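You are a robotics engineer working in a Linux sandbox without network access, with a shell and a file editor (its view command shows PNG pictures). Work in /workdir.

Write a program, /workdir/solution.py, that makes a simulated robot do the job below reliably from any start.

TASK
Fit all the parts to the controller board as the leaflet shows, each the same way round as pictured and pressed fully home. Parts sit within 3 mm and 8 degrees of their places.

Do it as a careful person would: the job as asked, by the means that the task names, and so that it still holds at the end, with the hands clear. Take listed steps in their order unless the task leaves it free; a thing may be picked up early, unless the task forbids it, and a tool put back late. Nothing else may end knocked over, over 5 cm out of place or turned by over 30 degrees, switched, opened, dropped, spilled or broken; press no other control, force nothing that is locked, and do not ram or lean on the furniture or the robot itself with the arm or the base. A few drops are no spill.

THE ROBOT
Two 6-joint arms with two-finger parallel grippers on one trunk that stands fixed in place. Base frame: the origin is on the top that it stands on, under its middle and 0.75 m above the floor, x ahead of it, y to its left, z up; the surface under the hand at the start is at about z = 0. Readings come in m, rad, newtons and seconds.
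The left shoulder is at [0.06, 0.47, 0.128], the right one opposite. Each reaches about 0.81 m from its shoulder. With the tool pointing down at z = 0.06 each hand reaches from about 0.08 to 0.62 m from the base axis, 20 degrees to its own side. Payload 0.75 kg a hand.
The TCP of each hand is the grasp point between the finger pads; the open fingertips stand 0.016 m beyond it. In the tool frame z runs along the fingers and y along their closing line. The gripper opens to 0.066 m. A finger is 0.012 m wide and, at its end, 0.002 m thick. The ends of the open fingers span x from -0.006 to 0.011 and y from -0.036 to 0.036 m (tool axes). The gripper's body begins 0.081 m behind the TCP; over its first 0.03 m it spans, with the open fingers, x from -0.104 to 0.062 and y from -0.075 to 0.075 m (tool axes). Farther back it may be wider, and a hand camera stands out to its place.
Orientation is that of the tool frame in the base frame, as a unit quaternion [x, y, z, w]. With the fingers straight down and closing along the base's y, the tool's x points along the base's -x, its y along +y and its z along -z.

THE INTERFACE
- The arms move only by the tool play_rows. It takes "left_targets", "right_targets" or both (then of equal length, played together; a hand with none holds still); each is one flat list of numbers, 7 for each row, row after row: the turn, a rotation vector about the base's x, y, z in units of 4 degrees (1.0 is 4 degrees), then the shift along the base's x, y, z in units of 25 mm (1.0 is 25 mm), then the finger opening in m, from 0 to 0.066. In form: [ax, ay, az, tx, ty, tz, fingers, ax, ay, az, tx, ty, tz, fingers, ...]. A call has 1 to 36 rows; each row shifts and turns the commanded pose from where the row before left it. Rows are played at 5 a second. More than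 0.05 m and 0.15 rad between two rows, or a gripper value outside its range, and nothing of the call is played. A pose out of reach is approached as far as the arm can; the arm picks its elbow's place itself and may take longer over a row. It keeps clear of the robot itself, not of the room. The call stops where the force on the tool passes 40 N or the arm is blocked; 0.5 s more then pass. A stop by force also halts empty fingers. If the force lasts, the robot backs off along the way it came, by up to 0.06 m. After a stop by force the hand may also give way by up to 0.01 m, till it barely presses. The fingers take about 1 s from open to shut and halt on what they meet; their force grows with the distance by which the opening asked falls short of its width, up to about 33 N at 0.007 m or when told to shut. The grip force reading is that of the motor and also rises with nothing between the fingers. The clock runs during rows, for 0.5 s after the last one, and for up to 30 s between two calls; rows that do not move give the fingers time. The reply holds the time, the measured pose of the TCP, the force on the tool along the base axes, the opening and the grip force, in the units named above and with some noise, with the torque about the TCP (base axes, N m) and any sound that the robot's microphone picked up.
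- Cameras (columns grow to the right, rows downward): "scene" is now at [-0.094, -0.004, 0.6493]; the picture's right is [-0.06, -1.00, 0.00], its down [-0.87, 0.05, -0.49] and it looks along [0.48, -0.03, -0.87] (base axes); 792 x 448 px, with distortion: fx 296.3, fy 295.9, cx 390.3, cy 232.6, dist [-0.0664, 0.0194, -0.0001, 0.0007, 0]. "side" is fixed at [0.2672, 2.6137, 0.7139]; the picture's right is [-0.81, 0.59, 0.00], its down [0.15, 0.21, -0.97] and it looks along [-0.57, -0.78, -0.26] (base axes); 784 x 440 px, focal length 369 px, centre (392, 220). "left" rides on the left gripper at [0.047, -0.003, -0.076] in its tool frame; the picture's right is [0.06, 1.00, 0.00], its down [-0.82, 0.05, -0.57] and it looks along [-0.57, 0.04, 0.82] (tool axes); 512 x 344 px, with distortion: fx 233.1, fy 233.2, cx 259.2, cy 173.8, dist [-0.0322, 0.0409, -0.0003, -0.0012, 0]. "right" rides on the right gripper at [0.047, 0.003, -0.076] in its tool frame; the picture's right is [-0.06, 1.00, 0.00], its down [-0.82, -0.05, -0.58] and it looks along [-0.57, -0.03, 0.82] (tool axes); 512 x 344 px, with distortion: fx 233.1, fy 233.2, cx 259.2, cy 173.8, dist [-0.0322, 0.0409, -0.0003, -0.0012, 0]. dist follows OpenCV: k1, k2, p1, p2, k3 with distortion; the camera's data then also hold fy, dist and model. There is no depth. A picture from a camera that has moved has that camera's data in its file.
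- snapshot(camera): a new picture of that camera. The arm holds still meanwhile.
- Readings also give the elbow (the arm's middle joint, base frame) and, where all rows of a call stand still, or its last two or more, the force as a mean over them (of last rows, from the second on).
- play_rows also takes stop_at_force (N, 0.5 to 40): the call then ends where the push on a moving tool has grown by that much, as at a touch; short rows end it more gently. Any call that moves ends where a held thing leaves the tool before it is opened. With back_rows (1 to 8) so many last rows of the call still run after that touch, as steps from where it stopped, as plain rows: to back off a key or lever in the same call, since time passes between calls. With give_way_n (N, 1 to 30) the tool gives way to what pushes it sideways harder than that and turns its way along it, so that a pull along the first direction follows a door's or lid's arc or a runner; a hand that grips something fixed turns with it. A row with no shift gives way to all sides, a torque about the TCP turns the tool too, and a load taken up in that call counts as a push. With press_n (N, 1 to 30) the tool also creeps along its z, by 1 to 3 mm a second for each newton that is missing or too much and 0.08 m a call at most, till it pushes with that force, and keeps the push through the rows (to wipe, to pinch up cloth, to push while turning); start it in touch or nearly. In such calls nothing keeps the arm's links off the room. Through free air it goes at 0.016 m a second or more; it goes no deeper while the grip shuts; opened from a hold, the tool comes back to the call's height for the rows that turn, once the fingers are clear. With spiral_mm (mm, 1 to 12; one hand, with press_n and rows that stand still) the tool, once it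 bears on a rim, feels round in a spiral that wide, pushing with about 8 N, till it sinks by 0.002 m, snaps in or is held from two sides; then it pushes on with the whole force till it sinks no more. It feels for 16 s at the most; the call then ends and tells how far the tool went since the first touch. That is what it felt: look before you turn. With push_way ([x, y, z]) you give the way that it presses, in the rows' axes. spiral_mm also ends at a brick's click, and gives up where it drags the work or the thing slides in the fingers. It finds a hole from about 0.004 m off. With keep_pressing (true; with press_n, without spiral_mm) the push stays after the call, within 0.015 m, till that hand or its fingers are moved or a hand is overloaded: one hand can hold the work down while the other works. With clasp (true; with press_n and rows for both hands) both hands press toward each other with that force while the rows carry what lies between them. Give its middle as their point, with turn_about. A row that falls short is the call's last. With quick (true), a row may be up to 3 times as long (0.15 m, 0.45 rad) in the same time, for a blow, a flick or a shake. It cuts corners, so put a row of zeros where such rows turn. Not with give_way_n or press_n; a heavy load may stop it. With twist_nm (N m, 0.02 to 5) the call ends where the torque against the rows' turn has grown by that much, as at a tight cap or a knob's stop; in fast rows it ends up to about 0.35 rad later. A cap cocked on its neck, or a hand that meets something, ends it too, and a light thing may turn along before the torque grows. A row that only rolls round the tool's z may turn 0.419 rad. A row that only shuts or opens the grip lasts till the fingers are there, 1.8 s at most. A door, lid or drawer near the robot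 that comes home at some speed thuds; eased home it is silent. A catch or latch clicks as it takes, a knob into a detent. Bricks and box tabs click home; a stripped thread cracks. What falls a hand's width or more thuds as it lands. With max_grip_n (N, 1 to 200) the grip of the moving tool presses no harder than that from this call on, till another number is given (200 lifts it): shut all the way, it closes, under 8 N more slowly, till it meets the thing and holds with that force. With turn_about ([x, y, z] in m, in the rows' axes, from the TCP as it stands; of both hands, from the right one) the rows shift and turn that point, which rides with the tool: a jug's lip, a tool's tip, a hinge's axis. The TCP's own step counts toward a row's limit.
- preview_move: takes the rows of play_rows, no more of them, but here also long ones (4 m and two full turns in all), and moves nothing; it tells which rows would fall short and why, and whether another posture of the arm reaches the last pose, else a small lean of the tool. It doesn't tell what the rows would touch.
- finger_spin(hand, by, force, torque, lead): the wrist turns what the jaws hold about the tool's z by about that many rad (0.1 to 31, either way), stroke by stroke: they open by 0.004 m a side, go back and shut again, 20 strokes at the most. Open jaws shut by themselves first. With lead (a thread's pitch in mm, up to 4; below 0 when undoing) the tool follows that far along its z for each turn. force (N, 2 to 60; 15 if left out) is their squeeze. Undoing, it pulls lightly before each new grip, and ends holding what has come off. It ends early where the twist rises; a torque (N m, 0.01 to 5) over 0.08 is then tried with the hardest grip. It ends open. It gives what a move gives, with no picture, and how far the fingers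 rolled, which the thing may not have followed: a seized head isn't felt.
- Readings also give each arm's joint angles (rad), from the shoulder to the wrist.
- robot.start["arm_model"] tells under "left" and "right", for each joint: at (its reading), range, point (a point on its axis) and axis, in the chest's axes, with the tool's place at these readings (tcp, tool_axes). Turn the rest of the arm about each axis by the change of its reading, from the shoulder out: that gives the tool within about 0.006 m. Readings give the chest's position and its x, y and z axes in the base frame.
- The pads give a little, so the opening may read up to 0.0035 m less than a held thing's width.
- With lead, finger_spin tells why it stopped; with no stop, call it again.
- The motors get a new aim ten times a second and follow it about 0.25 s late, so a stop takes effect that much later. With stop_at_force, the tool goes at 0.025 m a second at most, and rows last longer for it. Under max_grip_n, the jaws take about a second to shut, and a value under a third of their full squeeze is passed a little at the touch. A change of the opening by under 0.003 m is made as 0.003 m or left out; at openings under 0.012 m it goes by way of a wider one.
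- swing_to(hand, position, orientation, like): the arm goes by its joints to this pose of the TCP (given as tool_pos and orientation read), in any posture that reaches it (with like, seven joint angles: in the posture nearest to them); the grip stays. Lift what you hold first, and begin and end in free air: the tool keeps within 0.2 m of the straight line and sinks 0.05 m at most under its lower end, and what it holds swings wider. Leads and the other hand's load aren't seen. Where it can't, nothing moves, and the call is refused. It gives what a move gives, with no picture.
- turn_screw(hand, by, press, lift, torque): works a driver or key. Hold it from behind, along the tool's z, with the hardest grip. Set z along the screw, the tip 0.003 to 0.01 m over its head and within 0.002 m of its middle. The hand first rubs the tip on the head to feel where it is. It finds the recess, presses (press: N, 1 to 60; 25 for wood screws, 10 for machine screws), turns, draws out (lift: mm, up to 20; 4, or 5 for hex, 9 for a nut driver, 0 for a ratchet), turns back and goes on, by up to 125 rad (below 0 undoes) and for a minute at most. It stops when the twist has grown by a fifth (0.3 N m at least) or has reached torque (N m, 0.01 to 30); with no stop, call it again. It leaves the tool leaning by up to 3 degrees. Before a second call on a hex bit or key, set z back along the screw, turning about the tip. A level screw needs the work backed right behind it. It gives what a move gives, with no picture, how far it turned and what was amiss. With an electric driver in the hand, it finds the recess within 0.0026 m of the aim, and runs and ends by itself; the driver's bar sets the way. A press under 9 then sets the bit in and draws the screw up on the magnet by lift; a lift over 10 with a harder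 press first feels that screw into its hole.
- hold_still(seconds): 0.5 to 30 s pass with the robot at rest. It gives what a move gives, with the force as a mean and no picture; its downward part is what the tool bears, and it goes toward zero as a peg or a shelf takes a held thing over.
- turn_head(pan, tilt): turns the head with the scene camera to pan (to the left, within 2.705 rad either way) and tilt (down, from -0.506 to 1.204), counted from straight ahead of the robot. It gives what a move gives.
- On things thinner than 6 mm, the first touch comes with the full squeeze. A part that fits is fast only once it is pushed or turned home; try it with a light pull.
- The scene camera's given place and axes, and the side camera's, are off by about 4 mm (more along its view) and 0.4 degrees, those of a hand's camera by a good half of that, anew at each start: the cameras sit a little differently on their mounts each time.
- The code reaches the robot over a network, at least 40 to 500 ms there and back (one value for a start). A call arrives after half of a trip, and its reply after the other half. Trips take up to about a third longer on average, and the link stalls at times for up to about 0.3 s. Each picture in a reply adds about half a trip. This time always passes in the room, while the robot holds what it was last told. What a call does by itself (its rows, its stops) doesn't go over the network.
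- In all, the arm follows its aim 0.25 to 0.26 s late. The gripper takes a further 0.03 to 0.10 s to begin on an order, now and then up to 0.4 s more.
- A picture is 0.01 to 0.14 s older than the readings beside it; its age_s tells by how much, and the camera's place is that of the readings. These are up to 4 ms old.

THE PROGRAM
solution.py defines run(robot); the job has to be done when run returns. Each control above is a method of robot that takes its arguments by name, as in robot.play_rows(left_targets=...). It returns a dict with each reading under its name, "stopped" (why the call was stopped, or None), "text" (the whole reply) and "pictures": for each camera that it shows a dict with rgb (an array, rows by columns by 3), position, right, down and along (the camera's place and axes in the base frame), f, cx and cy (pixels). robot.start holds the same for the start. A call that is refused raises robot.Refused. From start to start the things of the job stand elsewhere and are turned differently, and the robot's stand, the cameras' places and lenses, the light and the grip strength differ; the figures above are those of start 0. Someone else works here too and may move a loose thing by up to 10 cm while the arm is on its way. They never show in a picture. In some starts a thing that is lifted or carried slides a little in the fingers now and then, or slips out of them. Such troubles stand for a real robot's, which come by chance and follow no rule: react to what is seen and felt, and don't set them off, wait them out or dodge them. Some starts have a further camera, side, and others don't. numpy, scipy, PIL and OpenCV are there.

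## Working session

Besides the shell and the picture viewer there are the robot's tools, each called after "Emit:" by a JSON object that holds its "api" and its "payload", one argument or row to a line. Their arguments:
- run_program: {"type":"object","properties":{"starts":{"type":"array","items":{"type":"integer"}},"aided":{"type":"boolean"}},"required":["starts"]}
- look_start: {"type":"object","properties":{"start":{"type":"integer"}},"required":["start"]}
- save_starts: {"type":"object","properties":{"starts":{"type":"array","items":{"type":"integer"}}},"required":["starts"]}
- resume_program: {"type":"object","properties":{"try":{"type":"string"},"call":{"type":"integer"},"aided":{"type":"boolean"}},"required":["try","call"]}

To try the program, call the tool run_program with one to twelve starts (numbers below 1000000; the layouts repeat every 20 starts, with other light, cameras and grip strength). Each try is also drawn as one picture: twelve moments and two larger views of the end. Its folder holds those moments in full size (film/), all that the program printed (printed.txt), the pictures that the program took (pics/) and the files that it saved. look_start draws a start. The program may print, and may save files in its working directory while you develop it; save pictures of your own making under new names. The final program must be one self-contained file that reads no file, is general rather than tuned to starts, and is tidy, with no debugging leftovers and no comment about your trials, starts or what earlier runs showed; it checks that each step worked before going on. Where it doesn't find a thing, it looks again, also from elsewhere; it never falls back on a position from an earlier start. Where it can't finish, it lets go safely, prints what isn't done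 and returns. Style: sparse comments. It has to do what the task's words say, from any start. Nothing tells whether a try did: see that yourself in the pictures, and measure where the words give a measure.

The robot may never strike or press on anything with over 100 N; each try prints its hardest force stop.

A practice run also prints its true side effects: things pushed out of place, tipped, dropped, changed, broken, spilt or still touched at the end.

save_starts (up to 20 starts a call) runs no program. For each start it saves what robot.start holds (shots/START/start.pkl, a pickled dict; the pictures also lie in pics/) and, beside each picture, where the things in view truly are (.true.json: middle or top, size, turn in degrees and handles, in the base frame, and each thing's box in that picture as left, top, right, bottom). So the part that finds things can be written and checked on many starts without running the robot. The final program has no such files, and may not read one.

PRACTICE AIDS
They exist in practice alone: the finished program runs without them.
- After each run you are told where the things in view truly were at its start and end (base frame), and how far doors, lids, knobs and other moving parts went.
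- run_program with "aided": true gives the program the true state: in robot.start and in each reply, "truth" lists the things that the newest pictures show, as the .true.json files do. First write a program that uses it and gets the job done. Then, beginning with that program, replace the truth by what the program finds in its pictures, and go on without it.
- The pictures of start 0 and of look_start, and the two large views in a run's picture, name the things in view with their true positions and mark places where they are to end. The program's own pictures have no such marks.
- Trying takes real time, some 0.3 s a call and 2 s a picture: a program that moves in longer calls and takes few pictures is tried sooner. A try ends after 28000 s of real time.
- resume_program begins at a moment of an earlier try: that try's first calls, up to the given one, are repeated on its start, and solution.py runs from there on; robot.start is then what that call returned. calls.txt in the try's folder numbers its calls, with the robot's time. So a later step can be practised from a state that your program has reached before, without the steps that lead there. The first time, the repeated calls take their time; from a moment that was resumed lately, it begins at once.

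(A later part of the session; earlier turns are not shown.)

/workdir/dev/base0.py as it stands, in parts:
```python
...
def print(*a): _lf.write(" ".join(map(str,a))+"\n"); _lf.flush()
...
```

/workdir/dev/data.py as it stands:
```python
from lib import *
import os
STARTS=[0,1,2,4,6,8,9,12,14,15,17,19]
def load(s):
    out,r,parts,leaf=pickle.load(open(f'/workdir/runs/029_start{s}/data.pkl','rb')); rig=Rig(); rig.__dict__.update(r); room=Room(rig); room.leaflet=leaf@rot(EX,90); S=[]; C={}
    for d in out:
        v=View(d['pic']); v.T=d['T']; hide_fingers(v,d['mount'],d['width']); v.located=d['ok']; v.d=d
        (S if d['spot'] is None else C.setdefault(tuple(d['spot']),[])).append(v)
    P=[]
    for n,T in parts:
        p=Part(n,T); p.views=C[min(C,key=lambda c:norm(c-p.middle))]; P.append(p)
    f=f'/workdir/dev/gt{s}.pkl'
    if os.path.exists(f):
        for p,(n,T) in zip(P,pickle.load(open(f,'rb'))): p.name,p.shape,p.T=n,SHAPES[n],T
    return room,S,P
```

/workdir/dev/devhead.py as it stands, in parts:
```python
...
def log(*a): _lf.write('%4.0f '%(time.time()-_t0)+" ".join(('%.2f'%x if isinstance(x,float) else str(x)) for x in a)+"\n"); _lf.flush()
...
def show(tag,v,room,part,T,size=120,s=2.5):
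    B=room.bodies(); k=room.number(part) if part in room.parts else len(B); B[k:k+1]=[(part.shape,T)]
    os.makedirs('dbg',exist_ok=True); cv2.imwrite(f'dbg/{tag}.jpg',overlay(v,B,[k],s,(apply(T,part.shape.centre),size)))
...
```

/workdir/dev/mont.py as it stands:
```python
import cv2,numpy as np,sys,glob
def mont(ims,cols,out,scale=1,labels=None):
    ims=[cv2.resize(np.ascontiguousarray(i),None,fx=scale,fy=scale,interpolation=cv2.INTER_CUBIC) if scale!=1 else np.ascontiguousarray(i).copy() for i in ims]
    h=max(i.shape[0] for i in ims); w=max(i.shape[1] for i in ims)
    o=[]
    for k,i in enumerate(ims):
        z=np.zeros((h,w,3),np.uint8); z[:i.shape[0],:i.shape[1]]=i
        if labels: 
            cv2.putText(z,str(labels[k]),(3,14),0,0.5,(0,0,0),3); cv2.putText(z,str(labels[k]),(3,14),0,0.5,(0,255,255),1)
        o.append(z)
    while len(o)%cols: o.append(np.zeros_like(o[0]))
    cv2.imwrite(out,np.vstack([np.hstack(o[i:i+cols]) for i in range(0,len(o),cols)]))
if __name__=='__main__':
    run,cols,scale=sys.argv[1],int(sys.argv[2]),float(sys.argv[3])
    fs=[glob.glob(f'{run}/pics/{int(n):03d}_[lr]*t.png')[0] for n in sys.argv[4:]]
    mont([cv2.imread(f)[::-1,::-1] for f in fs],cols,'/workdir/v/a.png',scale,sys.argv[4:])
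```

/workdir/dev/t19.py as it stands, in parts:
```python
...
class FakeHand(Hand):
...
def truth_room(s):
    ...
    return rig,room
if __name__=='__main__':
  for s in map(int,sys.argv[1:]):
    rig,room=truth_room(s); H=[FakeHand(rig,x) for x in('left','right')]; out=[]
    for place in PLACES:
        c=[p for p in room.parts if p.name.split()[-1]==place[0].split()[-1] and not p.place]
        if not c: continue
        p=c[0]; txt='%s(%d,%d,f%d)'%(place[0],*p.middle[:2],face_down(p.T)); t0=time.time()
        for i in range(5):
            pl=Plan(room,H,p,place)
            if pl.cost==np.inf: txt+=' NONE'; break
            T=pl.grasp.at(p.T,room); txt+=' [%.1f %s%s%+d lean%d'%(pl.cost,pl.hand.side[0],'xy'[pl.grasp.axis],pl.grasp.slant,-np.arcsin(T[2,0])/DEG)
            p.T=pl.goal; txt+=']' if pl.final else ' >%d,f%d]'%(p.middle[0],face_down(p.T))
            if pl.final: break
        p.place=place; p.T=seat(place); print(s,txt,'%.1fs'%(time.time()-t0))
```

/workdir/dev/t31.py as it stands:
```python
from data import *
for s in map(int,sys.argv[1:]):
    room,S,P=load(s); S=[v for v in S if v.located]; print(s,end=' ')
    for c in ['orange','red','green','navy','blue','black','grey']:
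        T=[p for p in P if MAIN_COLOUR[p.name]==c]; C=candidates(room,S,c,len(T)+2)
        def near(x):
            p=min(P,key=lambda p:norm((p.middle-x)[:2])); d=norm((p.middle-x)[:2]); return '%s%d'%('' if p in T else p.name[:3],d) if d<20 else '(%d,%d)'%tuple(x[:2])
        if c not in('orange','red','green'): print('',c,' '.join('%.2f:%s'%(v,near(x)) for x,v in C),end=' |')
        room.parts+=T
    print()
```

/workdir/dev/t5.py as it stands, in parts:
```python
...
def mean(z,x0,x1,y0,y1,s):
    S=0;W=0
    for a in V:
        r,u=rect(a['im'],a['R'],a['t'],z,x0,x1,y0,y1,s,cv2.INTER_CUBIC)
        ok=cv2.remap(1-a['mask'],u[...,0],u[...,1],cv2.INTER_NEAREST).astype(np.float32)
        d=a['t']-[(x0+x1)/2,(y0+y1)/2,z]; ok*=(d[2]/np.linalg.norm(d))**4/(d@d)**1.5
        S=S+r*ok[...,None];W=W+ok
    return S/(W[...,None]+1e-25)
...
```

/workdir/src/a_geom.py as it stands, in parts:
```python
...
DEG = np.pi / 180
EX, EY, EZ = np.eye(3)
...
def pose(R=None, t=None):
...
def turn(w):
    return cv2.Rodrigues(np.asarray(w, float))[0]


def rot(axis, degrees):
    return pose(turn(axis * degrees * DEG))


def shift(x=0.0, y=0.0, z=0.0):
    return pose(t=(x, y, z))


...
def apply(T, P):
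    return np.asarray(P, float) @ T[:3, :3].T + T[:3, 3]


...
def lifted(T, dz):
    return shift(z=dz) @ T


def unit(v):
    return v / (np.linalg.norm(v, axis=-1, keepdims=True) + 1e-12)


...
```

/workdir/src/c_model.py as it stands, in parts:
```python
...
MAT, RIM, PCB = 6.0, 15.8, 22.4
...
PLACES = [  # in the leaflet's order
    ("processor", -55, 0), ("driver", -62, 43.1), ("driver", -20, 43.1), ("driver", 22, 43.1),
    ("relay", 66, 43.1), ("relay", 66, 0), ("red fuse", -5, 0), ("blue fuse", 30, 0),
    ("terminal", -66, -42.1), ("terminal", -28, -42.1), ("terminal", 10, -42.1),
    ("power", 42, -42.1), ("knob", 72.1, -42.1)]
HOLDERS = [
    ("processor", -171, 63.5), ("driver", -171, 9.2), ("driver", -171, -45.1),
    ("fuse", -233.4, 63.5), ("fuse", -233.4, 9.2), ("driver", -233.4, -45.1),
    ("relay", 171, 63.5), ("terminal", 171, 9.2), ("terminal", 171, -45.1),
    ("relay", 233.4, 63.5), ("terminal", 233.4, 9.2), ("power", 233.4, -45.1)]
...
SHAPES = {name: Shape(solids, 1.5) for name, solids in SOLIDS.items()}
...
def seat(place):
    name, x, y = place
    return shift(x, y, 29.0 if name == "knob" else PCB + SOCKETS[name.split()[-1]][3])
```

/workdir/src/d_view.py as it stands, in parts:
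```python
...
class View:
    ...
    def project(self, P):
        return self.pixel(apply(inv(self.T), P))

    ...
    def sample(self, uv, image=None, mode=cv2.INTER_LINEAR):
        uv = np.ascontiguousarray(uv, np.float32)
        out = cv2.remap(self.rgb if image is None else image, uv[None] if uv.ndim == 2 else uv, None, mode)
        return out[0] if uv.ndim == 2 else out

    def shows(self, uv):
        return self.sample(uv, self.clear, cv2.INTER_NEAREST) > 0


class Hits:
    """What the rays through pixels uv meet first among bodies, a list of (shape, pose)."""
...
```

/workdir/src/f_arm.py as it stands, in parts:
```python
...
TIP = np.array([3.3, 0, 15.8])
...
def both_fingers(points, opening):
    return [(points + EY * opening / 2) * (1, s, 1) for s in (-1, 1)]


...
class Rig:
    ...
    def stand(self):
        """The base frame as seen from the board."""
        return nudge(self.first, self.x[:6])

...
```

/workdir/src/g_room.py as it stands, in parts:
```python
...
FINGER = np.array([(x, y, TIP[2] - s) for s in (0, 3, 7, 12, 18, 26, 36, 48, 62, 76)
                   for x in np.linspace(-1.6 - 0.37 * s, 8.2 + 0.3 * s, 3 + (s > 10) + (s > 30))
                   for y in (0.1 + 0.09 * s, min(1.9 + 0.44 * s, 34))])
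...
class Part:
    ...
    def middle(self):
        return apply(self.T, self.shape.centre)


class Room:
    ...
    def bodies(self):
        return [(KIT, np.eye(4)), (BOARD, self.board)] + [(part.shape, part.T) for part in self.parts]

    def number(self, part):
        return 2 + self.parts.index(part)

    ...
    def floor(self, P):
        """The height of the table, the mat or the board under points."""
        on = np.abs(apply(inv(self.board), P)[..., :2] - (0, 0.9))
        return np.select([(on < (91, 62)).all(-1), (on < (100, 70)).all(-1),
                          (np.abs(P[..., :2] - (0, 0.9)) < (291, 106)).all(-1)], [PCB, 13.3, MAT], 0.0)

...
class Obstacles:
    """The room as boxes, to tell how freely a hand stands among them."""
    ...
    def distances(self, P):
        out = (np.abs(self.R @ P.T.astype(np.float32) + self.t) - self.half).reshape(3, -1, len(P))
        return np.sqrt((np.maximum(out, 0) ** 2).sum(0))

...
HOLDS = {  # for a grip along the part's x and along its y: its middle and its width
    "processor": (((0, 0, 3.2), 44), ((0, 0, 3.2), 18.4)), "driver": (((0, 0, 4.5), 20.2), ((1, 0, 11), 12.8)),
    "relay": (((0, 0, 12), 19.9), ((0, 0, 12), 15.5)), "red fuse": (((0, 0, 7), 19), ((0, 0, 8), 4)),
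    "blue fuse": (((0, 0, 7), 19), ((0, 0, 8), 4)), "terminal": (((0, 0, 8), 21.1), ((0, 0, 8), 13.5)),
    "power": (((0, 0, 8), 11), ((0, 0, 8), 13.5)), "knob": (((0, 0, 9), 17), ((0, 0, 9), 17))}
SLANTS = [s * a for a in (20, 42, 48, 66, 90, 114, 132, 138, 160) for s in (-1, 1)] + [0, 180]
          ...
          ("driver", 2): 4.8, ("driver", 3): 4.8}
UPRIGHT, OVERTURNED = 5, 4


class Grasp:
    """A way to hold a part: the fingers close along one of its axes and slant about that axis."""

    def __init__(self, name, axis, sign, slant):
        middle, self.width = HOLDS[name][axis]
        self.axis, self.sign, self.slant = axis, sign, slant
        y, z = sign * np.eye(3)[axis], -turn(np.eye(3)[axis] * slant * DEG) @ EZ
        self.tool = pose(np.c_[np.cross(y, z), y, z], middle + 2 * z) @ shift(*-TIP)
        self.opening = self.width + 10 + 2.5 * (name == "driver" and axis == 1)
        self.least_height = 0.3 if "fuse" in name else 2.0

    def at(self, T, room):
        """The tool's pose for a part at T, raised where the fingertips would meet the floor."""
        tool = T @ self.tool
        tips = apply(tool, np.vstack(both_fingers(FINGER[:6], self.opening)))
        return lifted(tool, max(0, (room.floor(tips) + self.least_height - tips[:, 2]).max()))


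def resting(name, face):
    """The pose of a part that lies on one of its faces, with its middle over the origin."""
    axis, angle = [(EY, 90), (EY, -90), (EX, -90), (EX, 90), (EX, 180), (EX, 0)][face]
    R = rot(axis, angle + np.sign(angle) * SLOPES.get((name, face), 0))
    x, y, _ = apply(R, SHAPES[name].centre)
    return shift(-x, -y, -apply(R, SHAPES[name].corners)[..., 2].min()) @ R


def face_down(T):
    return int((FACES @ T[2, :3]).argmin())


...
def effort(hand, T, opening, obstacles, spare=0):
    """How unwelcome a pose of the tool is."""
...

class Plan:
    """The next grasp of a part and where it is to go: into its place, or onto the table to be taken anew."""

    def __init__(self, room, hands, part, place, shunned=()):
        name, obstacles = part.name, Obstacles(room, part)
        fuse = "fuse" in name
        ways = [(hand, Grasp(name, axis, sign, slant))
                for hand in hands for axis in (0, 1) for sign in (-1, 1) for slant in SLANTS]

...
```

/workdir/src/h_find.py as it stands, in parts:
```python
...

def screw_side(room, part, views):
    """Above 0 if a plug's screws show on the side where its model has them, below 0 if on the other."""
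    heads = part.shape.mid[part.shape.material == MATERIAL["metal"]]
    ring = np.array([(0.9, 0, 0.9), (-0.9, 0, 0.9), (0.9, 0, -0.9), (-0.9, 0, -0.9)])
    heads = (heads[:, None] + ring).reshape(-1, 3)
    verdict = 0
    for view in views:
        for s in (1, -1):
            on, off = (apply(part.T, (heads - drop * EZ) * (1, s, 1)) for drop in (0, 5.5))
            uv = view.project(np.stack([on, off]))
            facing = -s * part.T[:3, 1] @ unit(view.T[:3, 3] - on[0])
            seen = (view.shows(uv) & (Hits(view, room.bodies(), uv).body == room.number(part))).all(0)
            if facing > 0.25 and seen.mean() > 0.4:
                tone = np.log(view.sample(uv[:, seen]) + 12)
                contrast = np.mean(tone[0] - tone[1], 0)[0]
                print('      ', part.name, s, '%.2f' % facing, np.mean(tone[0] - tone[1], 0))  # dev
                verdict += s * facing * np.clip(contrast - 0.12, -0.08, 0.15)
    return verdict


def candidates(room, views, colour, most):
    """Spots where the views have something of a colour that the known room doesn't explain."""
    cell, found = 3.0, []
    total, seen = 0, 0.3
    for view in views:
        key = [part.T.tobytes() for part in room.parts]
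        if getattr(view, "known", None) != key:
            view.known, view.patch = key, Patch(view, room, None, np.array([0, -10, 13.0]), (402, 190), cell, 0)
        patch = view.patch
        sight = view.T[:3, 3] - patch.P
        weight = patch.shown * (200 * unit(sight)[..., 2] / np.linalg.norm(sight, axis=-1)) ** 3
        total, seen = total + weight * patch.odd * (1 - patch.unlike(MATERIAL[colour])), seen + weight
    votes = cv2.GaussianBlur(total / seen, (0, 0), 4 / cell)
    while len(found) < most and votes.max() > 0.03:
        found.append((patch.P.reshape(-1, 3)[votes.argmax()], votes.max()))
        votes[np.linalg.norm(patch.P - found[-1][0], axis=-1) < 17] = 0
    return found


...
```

View /workdir/v/a.png

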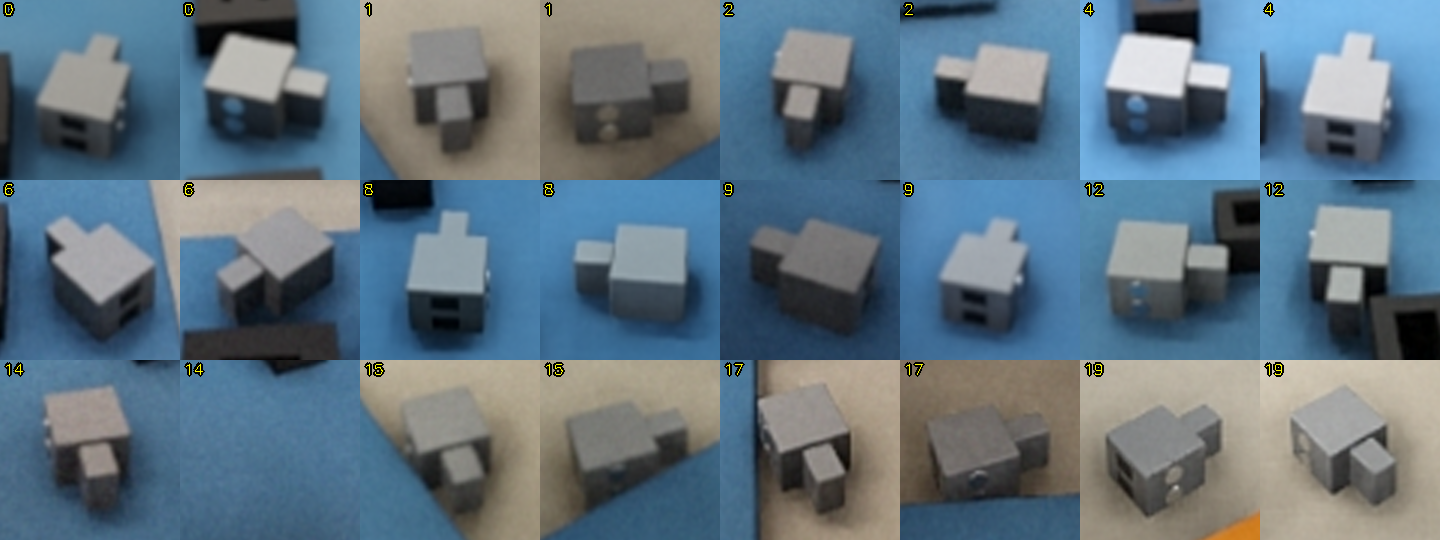

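View /workdir/v/b.png

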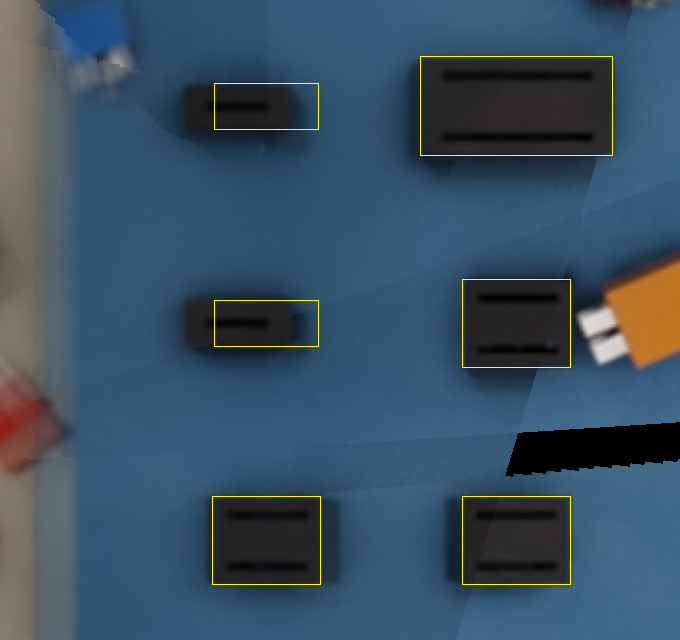

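```bash
cd /workdir && export OMP_NUM_THREADS=1 && sed -i 's/("fuse", -233.4, 63.5), ("fuse", -233.4, 9.2)/("fuse", -240.7, 63.5), ("fuse", -240.7, 9.2)/' src/c_model.py && python3 - <<'E'
s=open('src/h_find.py').read()
a=s.index('def screw_side'); b=s.index('def candidates')
s=s[:a]+'''def roughness(room, part, view, side):
    """How uneven a plug's front (-1) or back (1) looks, or None if it doesn't show. The screws are on the front."""
    wide = part.shape.high[0] - 1.3
    x, z = np.mgrid[-wide:wide:0.5, 4:12.7:0.5].reshape(2, -1)
    P = apply(part.T, np.c_[x, 0 * x + side * 6.8, z])
    uv = view.project(P)
    seen = view.shows(uv) & (Hits(view, room.bodies(), uv).body == room.number(part))
    if side * part.T[:3, 1] @ unit(view.T[:3, 3] - P[0]) < 0.3 or seen.mean() < 0.6:
        return None
    tone, trend = np.log(view.sample(uv[seen]) + 12), np.c_[np.ones_like(x), x, z, x * x, z * z][seen]
    return float(np.std(tone - trend @ np.linalg.lstsq(trend, tone, rcond=None)[0]))


'''+s[b:]
s=s.replace("votes = cv2.GaussianBlur(total / seen, (0, 0), 4 / cell)","votes = cv2.GaussianBlur(total / seen, (0, 0), 4 / cell) * np.where(room.floor(patch.P) > MAT, 0.25, 1)")
open('src/h_find.py','w').write(s)
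E
cd dev && cat > t32.py <<'E'
from data import *
for s in STARTS:
    room,S,P=load(s); room.parts=P
    for p in P:
        if p.name=='power' or (p.name=='terminal' and s<2): print(s,p.name,[(k,round(r,3)) for v in p.views for k in(1,-1) if (r:=roughness(room,p,v,k))],end='; ')
E
sed -i "s/len(T)+2)/len(T)+3)/; s/('orange','red','green')/('orange','red','green','navy')/" t31.py
(timeout 500 python3 t31.py 0 1 2 4 6 8 > /tmp/a.txt 2>&1 & timeout 500 python3 t31.py 9 12 14 15 17 19 > /tmp/b.txt 2>&1; wait); cat /tmp/a.txt /tmp/b.txt; python3 t32.py
```

```text
0  blue 0.36:3 0.04:kno6 0.04:18 0.03:pow5 | black 0.31:2 0.16:(315,-199) 0.16:(327,-184) 0.15:pow6 | grey 0.76:2 0.15:(318,-199) 0.14:(333,-187) 0.12:(348,-196) |
1  blue 0.56:4 0.04:kno5 | black 0.31:3 0.16:(315,-199) 0.15:(327,-184) 0.13:(336,-199) | grey 0.28:2 0.15:(321,-199) 0.14:(336,-187) 0.10:(351,-199) |
2  blue 0.60:3 0.04:kno5 0.03:15 | black 0.32:1 0.15:(339,-172) 0.15:(315,-199) 0.15:pow1 | grey 0.74:1 0.14:(342,-172) 0.14:(318,-199) 0.13:(333,-187) |
4  blue 0.13:4 | black 0.28:7 0.18:pow6 0.18:10 0.16:(312,-199) | grey 0.75:4 0.39:(-30,-142) 0.37:(-48,-142) 0.34:(-66,-145) |
6  blue 0.48:3 0.07:ter14 0.03:kno4 0.03:pow7 | black 0.39:3 0.16:pow5 0.16:(315,-199) 0.15:(330,-184) | grey 0.71:1 0.15:(321,-199) 0.14:(336,-187) 0.12:(276,152) |
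8  blue 0.49:5 0.04:kno5 0.03:pow11 | black 0.38:2 0.17:pow4 0.16:(315,-199) 0.16:(330,-181) | grey 0.69:2 0.15:(318,-199) 0.14:(333,-184) 0.12:(342,-199) |
9  blue 0.54:6 0.05:kno9 0.04:kno8 | black 0.32:0 0.12:pow6 0.11:(-351,-199) 0.08:(-360,-184) | grey 0.73:2 0.09:(-363,-199) 0.07:14 0.06:rel18 |
12  blue 0.33:4 | black 0.40:10 0.14:pow7 0.11:(-351,-199) 0.09:(-360,-184) | grey 0.74:4 0.08:(-363,-199) 0.07:13 0.07:rel18 |
14  blue 0.51:5 0.03:kno7 | black 0.27:3 0.16:pow1 0.10:(-351,-199) 0.07:(264,179) | grey 0.72:4 0.07:(264,179) 0.07:(-357,-199) 0.06:rel16 |
15  blue 0.26:4 0.04:kno0 0.04:15 | black 0.70:0 0.16:(315,-199) 0.15:(330,-184) 0.13:(339,-199) | grey 0.31:1 0.15:(321,-199) 0.14:(336,-187) 0.11:(351,-196) |
17  blue 0.11:4 0.05:kno7 | black 0.39:4 0.14:pow10 0.10:12 0.09:(-348,-199) | grey 0.33:5 0.21:kno1 0.07:(-81,-16) 0.06:(135,161) |
19  blue 0.23:6 0.04:kno3 0.03:(39,-70) | black 0.64:0 0.16:(312,-199) 0.15:(327,-184) 0.14:(339,-169) | grey 0.32:2 0.14:(324,-199) 0.13:(336,-184) 0.11:(345,-199) |
0 terminal [(1, 0.018), (1, 0.024)]; 0 terminal [(1, 0.017), (1, 0.014)]; 0 terminal [(1, 0.007), (1, 0.01)]; 0 power [(1, 0.161)]; 1 terminal [(1, 0.017), (1, 0.014)]; 1 terminal [(1, 0.011), (1, 0.013)]; 1 terminal [(1, 0.054), (1, 0.018)]; 1 power [(1, 0.124)]; 2 power [(-1, 0.046)]; 4 power [(1, 0.146)]; 6 power [(-1, 0.045), (-1, 0.049)]; 8 power [(-1, 0.019)]; 9 power [(-1, 0.032)]; 12 power [(1, 0.085)]; 14 power [(1, 0.019)]; 15 power [(1, 0.099)]; 17 power [(1, 0.13)]; 19 power [(1, 0.142), (1, 0.077)]; 
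```

```bash
cd /workdir/dev && export OMP_NUM_THREADS=1 && cat > t33.py <<'E'
from lib import *
import collections
C=collections.defaultdict(list)
for s in range(20):
    seen={}
    for f in glob.glob(f'/workdir/shots/{s}/pics/*.true.json'):
        t=json.load(open(f)); t=t if isinstance(t,list) else t['things']
        for x in t: seen[(x['name'],tuple(x['centre']))]=x
    for x in seen.values():
        if x['name'].split()[-1] in('module','relay','fuse','plug','knob'): C[(x['name'],int(round(x['tilt']/10)*10))].append((s,x['yaw']))
for k in sorted(C): print(k,len(C[k]),C[k] if k[1] in(0,180) and k[0][0] in 'bpt' and 'proc' not in k[0] else sorted({s for s,_ in C[k]}) if len(C[k])<12 else '')
E
python3 t33.py
```

```text
('blade fuse', 90) 38 
('blade fuse', 110) 1 [1]
('driver module', 0) 3 [10, 15, 18]
('driver module', 80) 2 [6, 8]
('driver module', 90) 2 [3, 10]
('driver module', 100) 36 
('driver module', 120) 1 [17]
('driver module', 180) 15 
('plug-in relay', 90) 39 
('power plug', 90) 20 
('processor module', 0) 14 
('processor module', 10) 1 [9]
('processor module', 20) 1 [17]
('processor module', 180) 4 [0, 7, 14, 16]
('speed knob', 0) 8 [0, 1, 2, 3, 8, 12, 16, 18]
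('speed knob', 90) 1 [19]
('terminal plug', 90) 55 
('terminal plug', 100) 2 [6, 14]
```

```bash
cd /workdir && export OMP_NUM_THREADS=1 && python3 - <<'E'
s=open('src/g_room.py').read()
a=s.index('class Grasp:'); b=s.index('def resting')
s=s[:a]+'''class Grasp:
    """A way to hold a part: the fingers close along one of its axes and slant about that axis.

    Where room is short they open with less slack or take the part higher up.
    """

    def __init__(self, name, axis, sign, slant, slack=10, rise=0):
        shape = SHAPES[name]
        self.middle, self.width = HOLDS[name][axis] if axis < 2 else (shape.centre, shape.size[2])
        self.axis, self.sign, self.key = axis, sign, (axis, sign, slant, slack, rise)
        y, z = sign * np.eye(3)[axis], -turn(np.eye(3)[axis] * slant * DEG) @ (EZ if axis < 2 else EY)
        self.tool = pose(np.c_[np.cross(y, z), y, z], self.middle + (2 - rise) * z) @ shift(*-TIP)
        self.opening = self.width + slack + 2.5 * (name == "driver" and axis == 1)
        self.least_height = 0.3 if "fuse" in name else 2.0
        self.straight = axis < 2 and slant == 0 and rise == 0 and not ("fuse" in name and axis == 0)
        self.drawback = 0.07 * (10 - slack) + 0.12 * rise + 0.6 * (axis == 2)

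    def at(self, T, room):
        """The tool's pose for a part at T, raised where the fingertips would meet the floor."""
        tool = T @ self.tool
        tips = apply(tool, np.vstack(both_fingers(FINGER[:6], self.opening)))
        return lifted(tool, max(0, (room.floor(tips) + self.least_height - tips[:, 2]).max()))


'''+s[b:]
a=s.index('class Plan:')
s=s[:a]+'''def stopovers(room, obstacles, name, down):
    """Poses in which a part may be left to be taken anew, on the free table between the robot and the mat."""
    spots = np.array([(room.rig.stand[0, 3] + x, -152, 0) for x in (-170, -75, 0, 75, 170)])
    spots = spots[obstacles.distances(spots + 8 * EZ)[2:].min(0) > 32]
    faces = {2, 3} if "fuse" in name else {down, UPRIGHT} | ({2, 3} if down == OVERTURNED else set())
    poses = [shift(*spot) @ rot(EZ, yaw) @ resting(name, face)
             for spot in spots for yaw in range(0, 360, 30) for face in faces]
    if "fuse" in name:  # it can't stand by itself, but it can in a terminal's empty holder
        poses += [shift(x, y, RIM) @ rot(EZ, yaw) for kind, x, y in HOLDERS if kind == "terminal"
                  and obstacles.distances(np.array([(x, y, RIM + 9)]))[2:].min() > 9 for yaw in (0, 180)]
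    return poses


class Plan:
    """The next grasp of a part and where it is to go: into its place, or to a stopover."""

    def __init__(self, room, hands, part, place, shunned=()):
        name, obstacles = part.name, Obstacles(room, part)

        def efforts(T, ways, only=lambda grasp: True):
            return np.array([effort(hand, grasp.at(T, room), grasp.opening, obstacles) + grasp.drawback
                             if only(grasp) and T[2, :3] @ grasp.tool[:3, 2] < -0.5 else np.inf for hand, grasp in ways])

        def all_ways(axes, *room_savers):
            return [(hand, Grasp(name, axis, sign, slant, *room_savers))
                    for hand in hands for axis in axes for sign in (-1, 1) for slant in SLANTS]

        ways = all_ways((0, 1))
        if efforts(part.T, ways).min() > 0.4 or shunned:
            axes, rises = (0, 1) + (2,) * (name != "processor"), (0,) + (4,) * (name not in LOW_PARTS)
            more = all_ways(axes[2:]) + [way for slack, rise in [(5, 0)] + [(s, r) for s in (5, 10) for r in rises[1:]]
                                         for way in all_ways(axes, slack, rise)]
            costs = efforts(part.T, more)
            ways += [more[k] for k in np.argsort(costs)[:40] if costs[k] < np.inf]
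        first = efforts(part.T, ways) + [1.5 * shunned.count((hand.side, grasp.key)) for hand, grasp in ways]
        goal = room.board @ seat(place)
        left = efforts(goal, ways, lambda grasp: grasp.straight)
        left += [0.3 * (name in ("processor", "driver") and grasp.axis == 1) for _, grasp in ways]
        goals = [None] * len(ways)
        if (first + left).min() > 1.2:
            stops = stopovers(room, obstacles, name, face_down(part.T))
            table = np.array([efforts(T, ways) for T in stops] + [np.full(len(ways), np.inf)])
            for _ in range(4):
                through = table + 1 + (table + left).min(1, keepdims=True)
                for k in np.flatnonzero(through.min(0) < left - 1e-9):
                    left[k], goals[k] = through[:, k].min(), stops[through[:, k].argmin()]
        k = (first + left).argmin()
        self.cost, (self.hand, self.grasp), self.stopover = (first + left)[k], ways[k], goals[k]


'''
s=s.replace("UPRIGHT, OVERTURNED = 5, 4","UPRIGHT, OVERTURNED = 5, 4\nLOW_PARTS = (\"processor\", \"red fuse\", \"blue fuse\")")
open('src/g_room.py','w').write(s)
E
cd dev && python3 - <<'E'
s=open('t19.py').read()
a=s.index("if __name__")
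s=s[:a]+'''if __name__=='__main__':
  for s in map(int,sys.argv[1:]):
    rig,room=truth_room(s); H=[FakeHand(rig,x) for x in('left','right')]; out=[]; T0=time.time(); steps=0
    for place in PLACES:
        c=[p for p in room.parts if p.name.split()[-1]==place[0].split()[-1] and not p.place]
        if not c: continue
        p=c[0]; txt='%s(%d,%d,f%d)'%(place[0],*p.middle[:2],face_down(p.T)); t0=time.time(); odd=False
        for i in range(5):
            pl=Plan(room,H,p,place); steps+=1
            if pl.cost==np.inf: txt+=' NONE'; odd=True; break
            T=pl.grasp.at(p.T,room); txt+=' [%.1f %s%s lean%d'%(pl.cost,pl.hand.side[0],pl.grasp.key,-np.arcsin(T[2,0])/DEG); odd|=pl.grasp.drawback>0 or pl.cost>3.5 or (s==0 and 'fuse' in p.name)
            if pl.stopover is None: txt+=']'; break
            p.T=pl.stopover; txt+=' >%d,f%d]'%(p.middle[0],face_down(p.T))
        p.place=place; p.T=seat(place)
        if odd: print(s,txt)
    print(s,steps,'steps %.0fs'%(time.time()-T0))
'''
open('t19.py','w').write(s)
E
(timeout 550 python3 t19.py 0 1 2 3 4 5 > /tmp/a.txt 2>&1 & timeout 550 python3 t19.py 6 7 8 9 10 11 > /tmp/b.txt 2>&1; wait); cat /tmp/a.txt /tmp/b.txt
```

```text
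0 processor(-321,-49,f4) [4.3 l(0, 1, -138, 10, 0) lean-42 >-240,f3] [2.5 l(0, -1, -48, 10, 0) lean55 >-240,f5] [-0.0 l(0, 1, 0, 10, 0) lean0]
0 relay(258,74,f3) [3.2 r(2, -1, 0, 10, 0) lean0 >99,f3] [1.1 r(0, 1, -48, 10, 0) lean-42 >99,f5] [-0.0 r(1, 1, 0, 10, 0) lean0]
0 red fuse(-242,-12,f3) [2.1 l(0, 1, -90, 10, 0) lean0 >-145,f3] [1.2 r(0, -1, -42, 10, 0) lean48 >171,f5] [-0.0 r(1, 1, 0, 10, 0) lean0]
0 blue fuse(-146,-8,f3) [3.3 r(2, -1, -20, 10, 0) lean-20 >99,f3] [1.1 r(0, -1, -42, 10, 0) lean48 >171,f5] [-0.0 r(1, 1, 0, 10, 0) lean0]
0 power(198,66,f0) [3.1 r(1, -1, -66, 5, 0) lean24 >99,f0] [1.1 r(1, -1, -42, 10, 0) lean48 >99,f5] [-0.0 r(0, 1, 0, 10, 0) lean0]
0 36 steps 102s
1 driver(-194,-3,f3) [3.3 l(0, -1, -132, 10, 4) lean-37 >-240,f3] [1.2 l(0, -1, -42, 10, 0) lean52 >-240,f5] [0.0 l(0, 1, 0, 10, 0) lean0]
1 driver(150,24,f3) [3.3 r(0, 1, -132, 10, 4) lean37 >99,f3] [1.1 r(0, -1, -42, 10, 0) lean52 >99,f5] [-0.0 r(0, 1, 0, 10, 0) lean0]
1 driver(-262,22,f3) [3.2 l(0, 1, -114, 10, 4) lean19 >-240,f3] [1.2 l(0, -1, -42, 10, 0) lean52 >4,f5] [-0.0 r(0, -1, 0, 10, 0) lean0]
1 32 steps 72s
2 relay(142,-45,f3) [2.2 r(0, -1, -48, 10, 4) lean42 >99,f5] [-0.0 r(1, 1, 0, 10, 0) lean0]
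2 terminal(172,39,f3) [3.2 r(2, 1, 0, 10, 0) lean0 >99,f3] [1.1 r(0, 1, -48, 10, 0) lean-42 >99,f5] [-0.0 r(1, 1, 0, 10, 0) lean0]
2 34 steps 93s
3 red fuse(-170,-20,f3) [3.9 l(0, -1, -90, 5, 0) lean0 >104,f3] [1.2 r(0, 1, -48, 10, 0) lean-42 >233,f5] [0.0 r(1, 1, 0, 10, 0) lean0]
3 34 steps 86s
4 terminal(219,-26,f3) [2.1 r(0, -1, -48, 10, 4) lean42 >99,f5] [-0.0 r(1, 1, 0, 10, 0) lean0]
4 28 steps 64s
5 relay(192,-4,f3) [3.2 r(2, -1, 0, 10, 0) lean0 >99,f3] [1.1 r(0, 1, -48, 10, 0) lean-42 >99,f5] [-0.0 r(1, 1, 0, 10, 0) lean0]
5 31 steps 77s
6 terminal(161,91,f3) [3.4 r(2, 1, -20, 10, 0) lean20 >99,f3] [1.1 r(0, 1, -48, 10, 0) lean-42 >99,f5] [-0.0 r(1, 1, 0, 10, 0) lean0]
6 power(234,89,f0) [5.4 r(1, 1, -90, 5, 4) lean0 >99,f0] [1.1 r(1, 1, -48, 10, 0) lean-42 >99,f5] [-0.0 r(0, 1, 0, 10, 0) lean0]
6 32 steps 75s
7 processor(-323,-29,f4) [4.3 l(0, -1, 138, 10, 0) lean-42 >-240,f2] [2.5 l(0, 1, 48, 10, 0) lean55 >-240,f5] [-0.0 l(0, 1, 0, 10, 0) lean0]
7 33 steps 81s
8 relay(201,64,f3) [3.6 r(0, 1, -114, 10, 4) lean24 >99,f3] [1.1 r(0, 1, -48, 10, 0) lean-42 >99,f5] [-0.0 r(1, 1, 0, 10, 0) lean0]
8 red fuse(-193,-11,f3) [3.3 l(2, 1, 0, 10, 0) lean0 >-240,f3] [1.2 r(0, -1, -42, 10, 0) lean48 >171,f5] [-0.0 r(1, 1, 0, 10, 0) lean0]
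8 30 steps 67s
9 driver(-199,2,f3) [3.3 l(2, -1, 0, 10, 0) lean0 >-140,f3] [1.1 l(0, -1, -42, 10, 0) lean52 >-140,f5] [-0.0 l(0, 1, 0, 10, 0) lean0]
9 26 steps 67s
10 terminal(214,-25,f3) [2.2 r(0, -1, -48, 10, 4) lean41 >99,f5] [-0.0 r(1, 1, 0, 10, 0) lean0]
10 30 steps 70s
11 red fuse(-263,4,f3) [3.3 l(2, -1, 0, 10, 0) lean0 >-95,f3] [1.2 r(0, -1, -42, 10, 0) lean48 >233,f5] [-0.0 r(1, 1, 0, 10, 0) lean0]
11 power(176,31,f0) [2.0 r(1, -1, -48, 5, 0) lean42 >149,f5] [-0.0 r(0, 1, 0, 10, 0) lean0]
11 26 steps 59s
```

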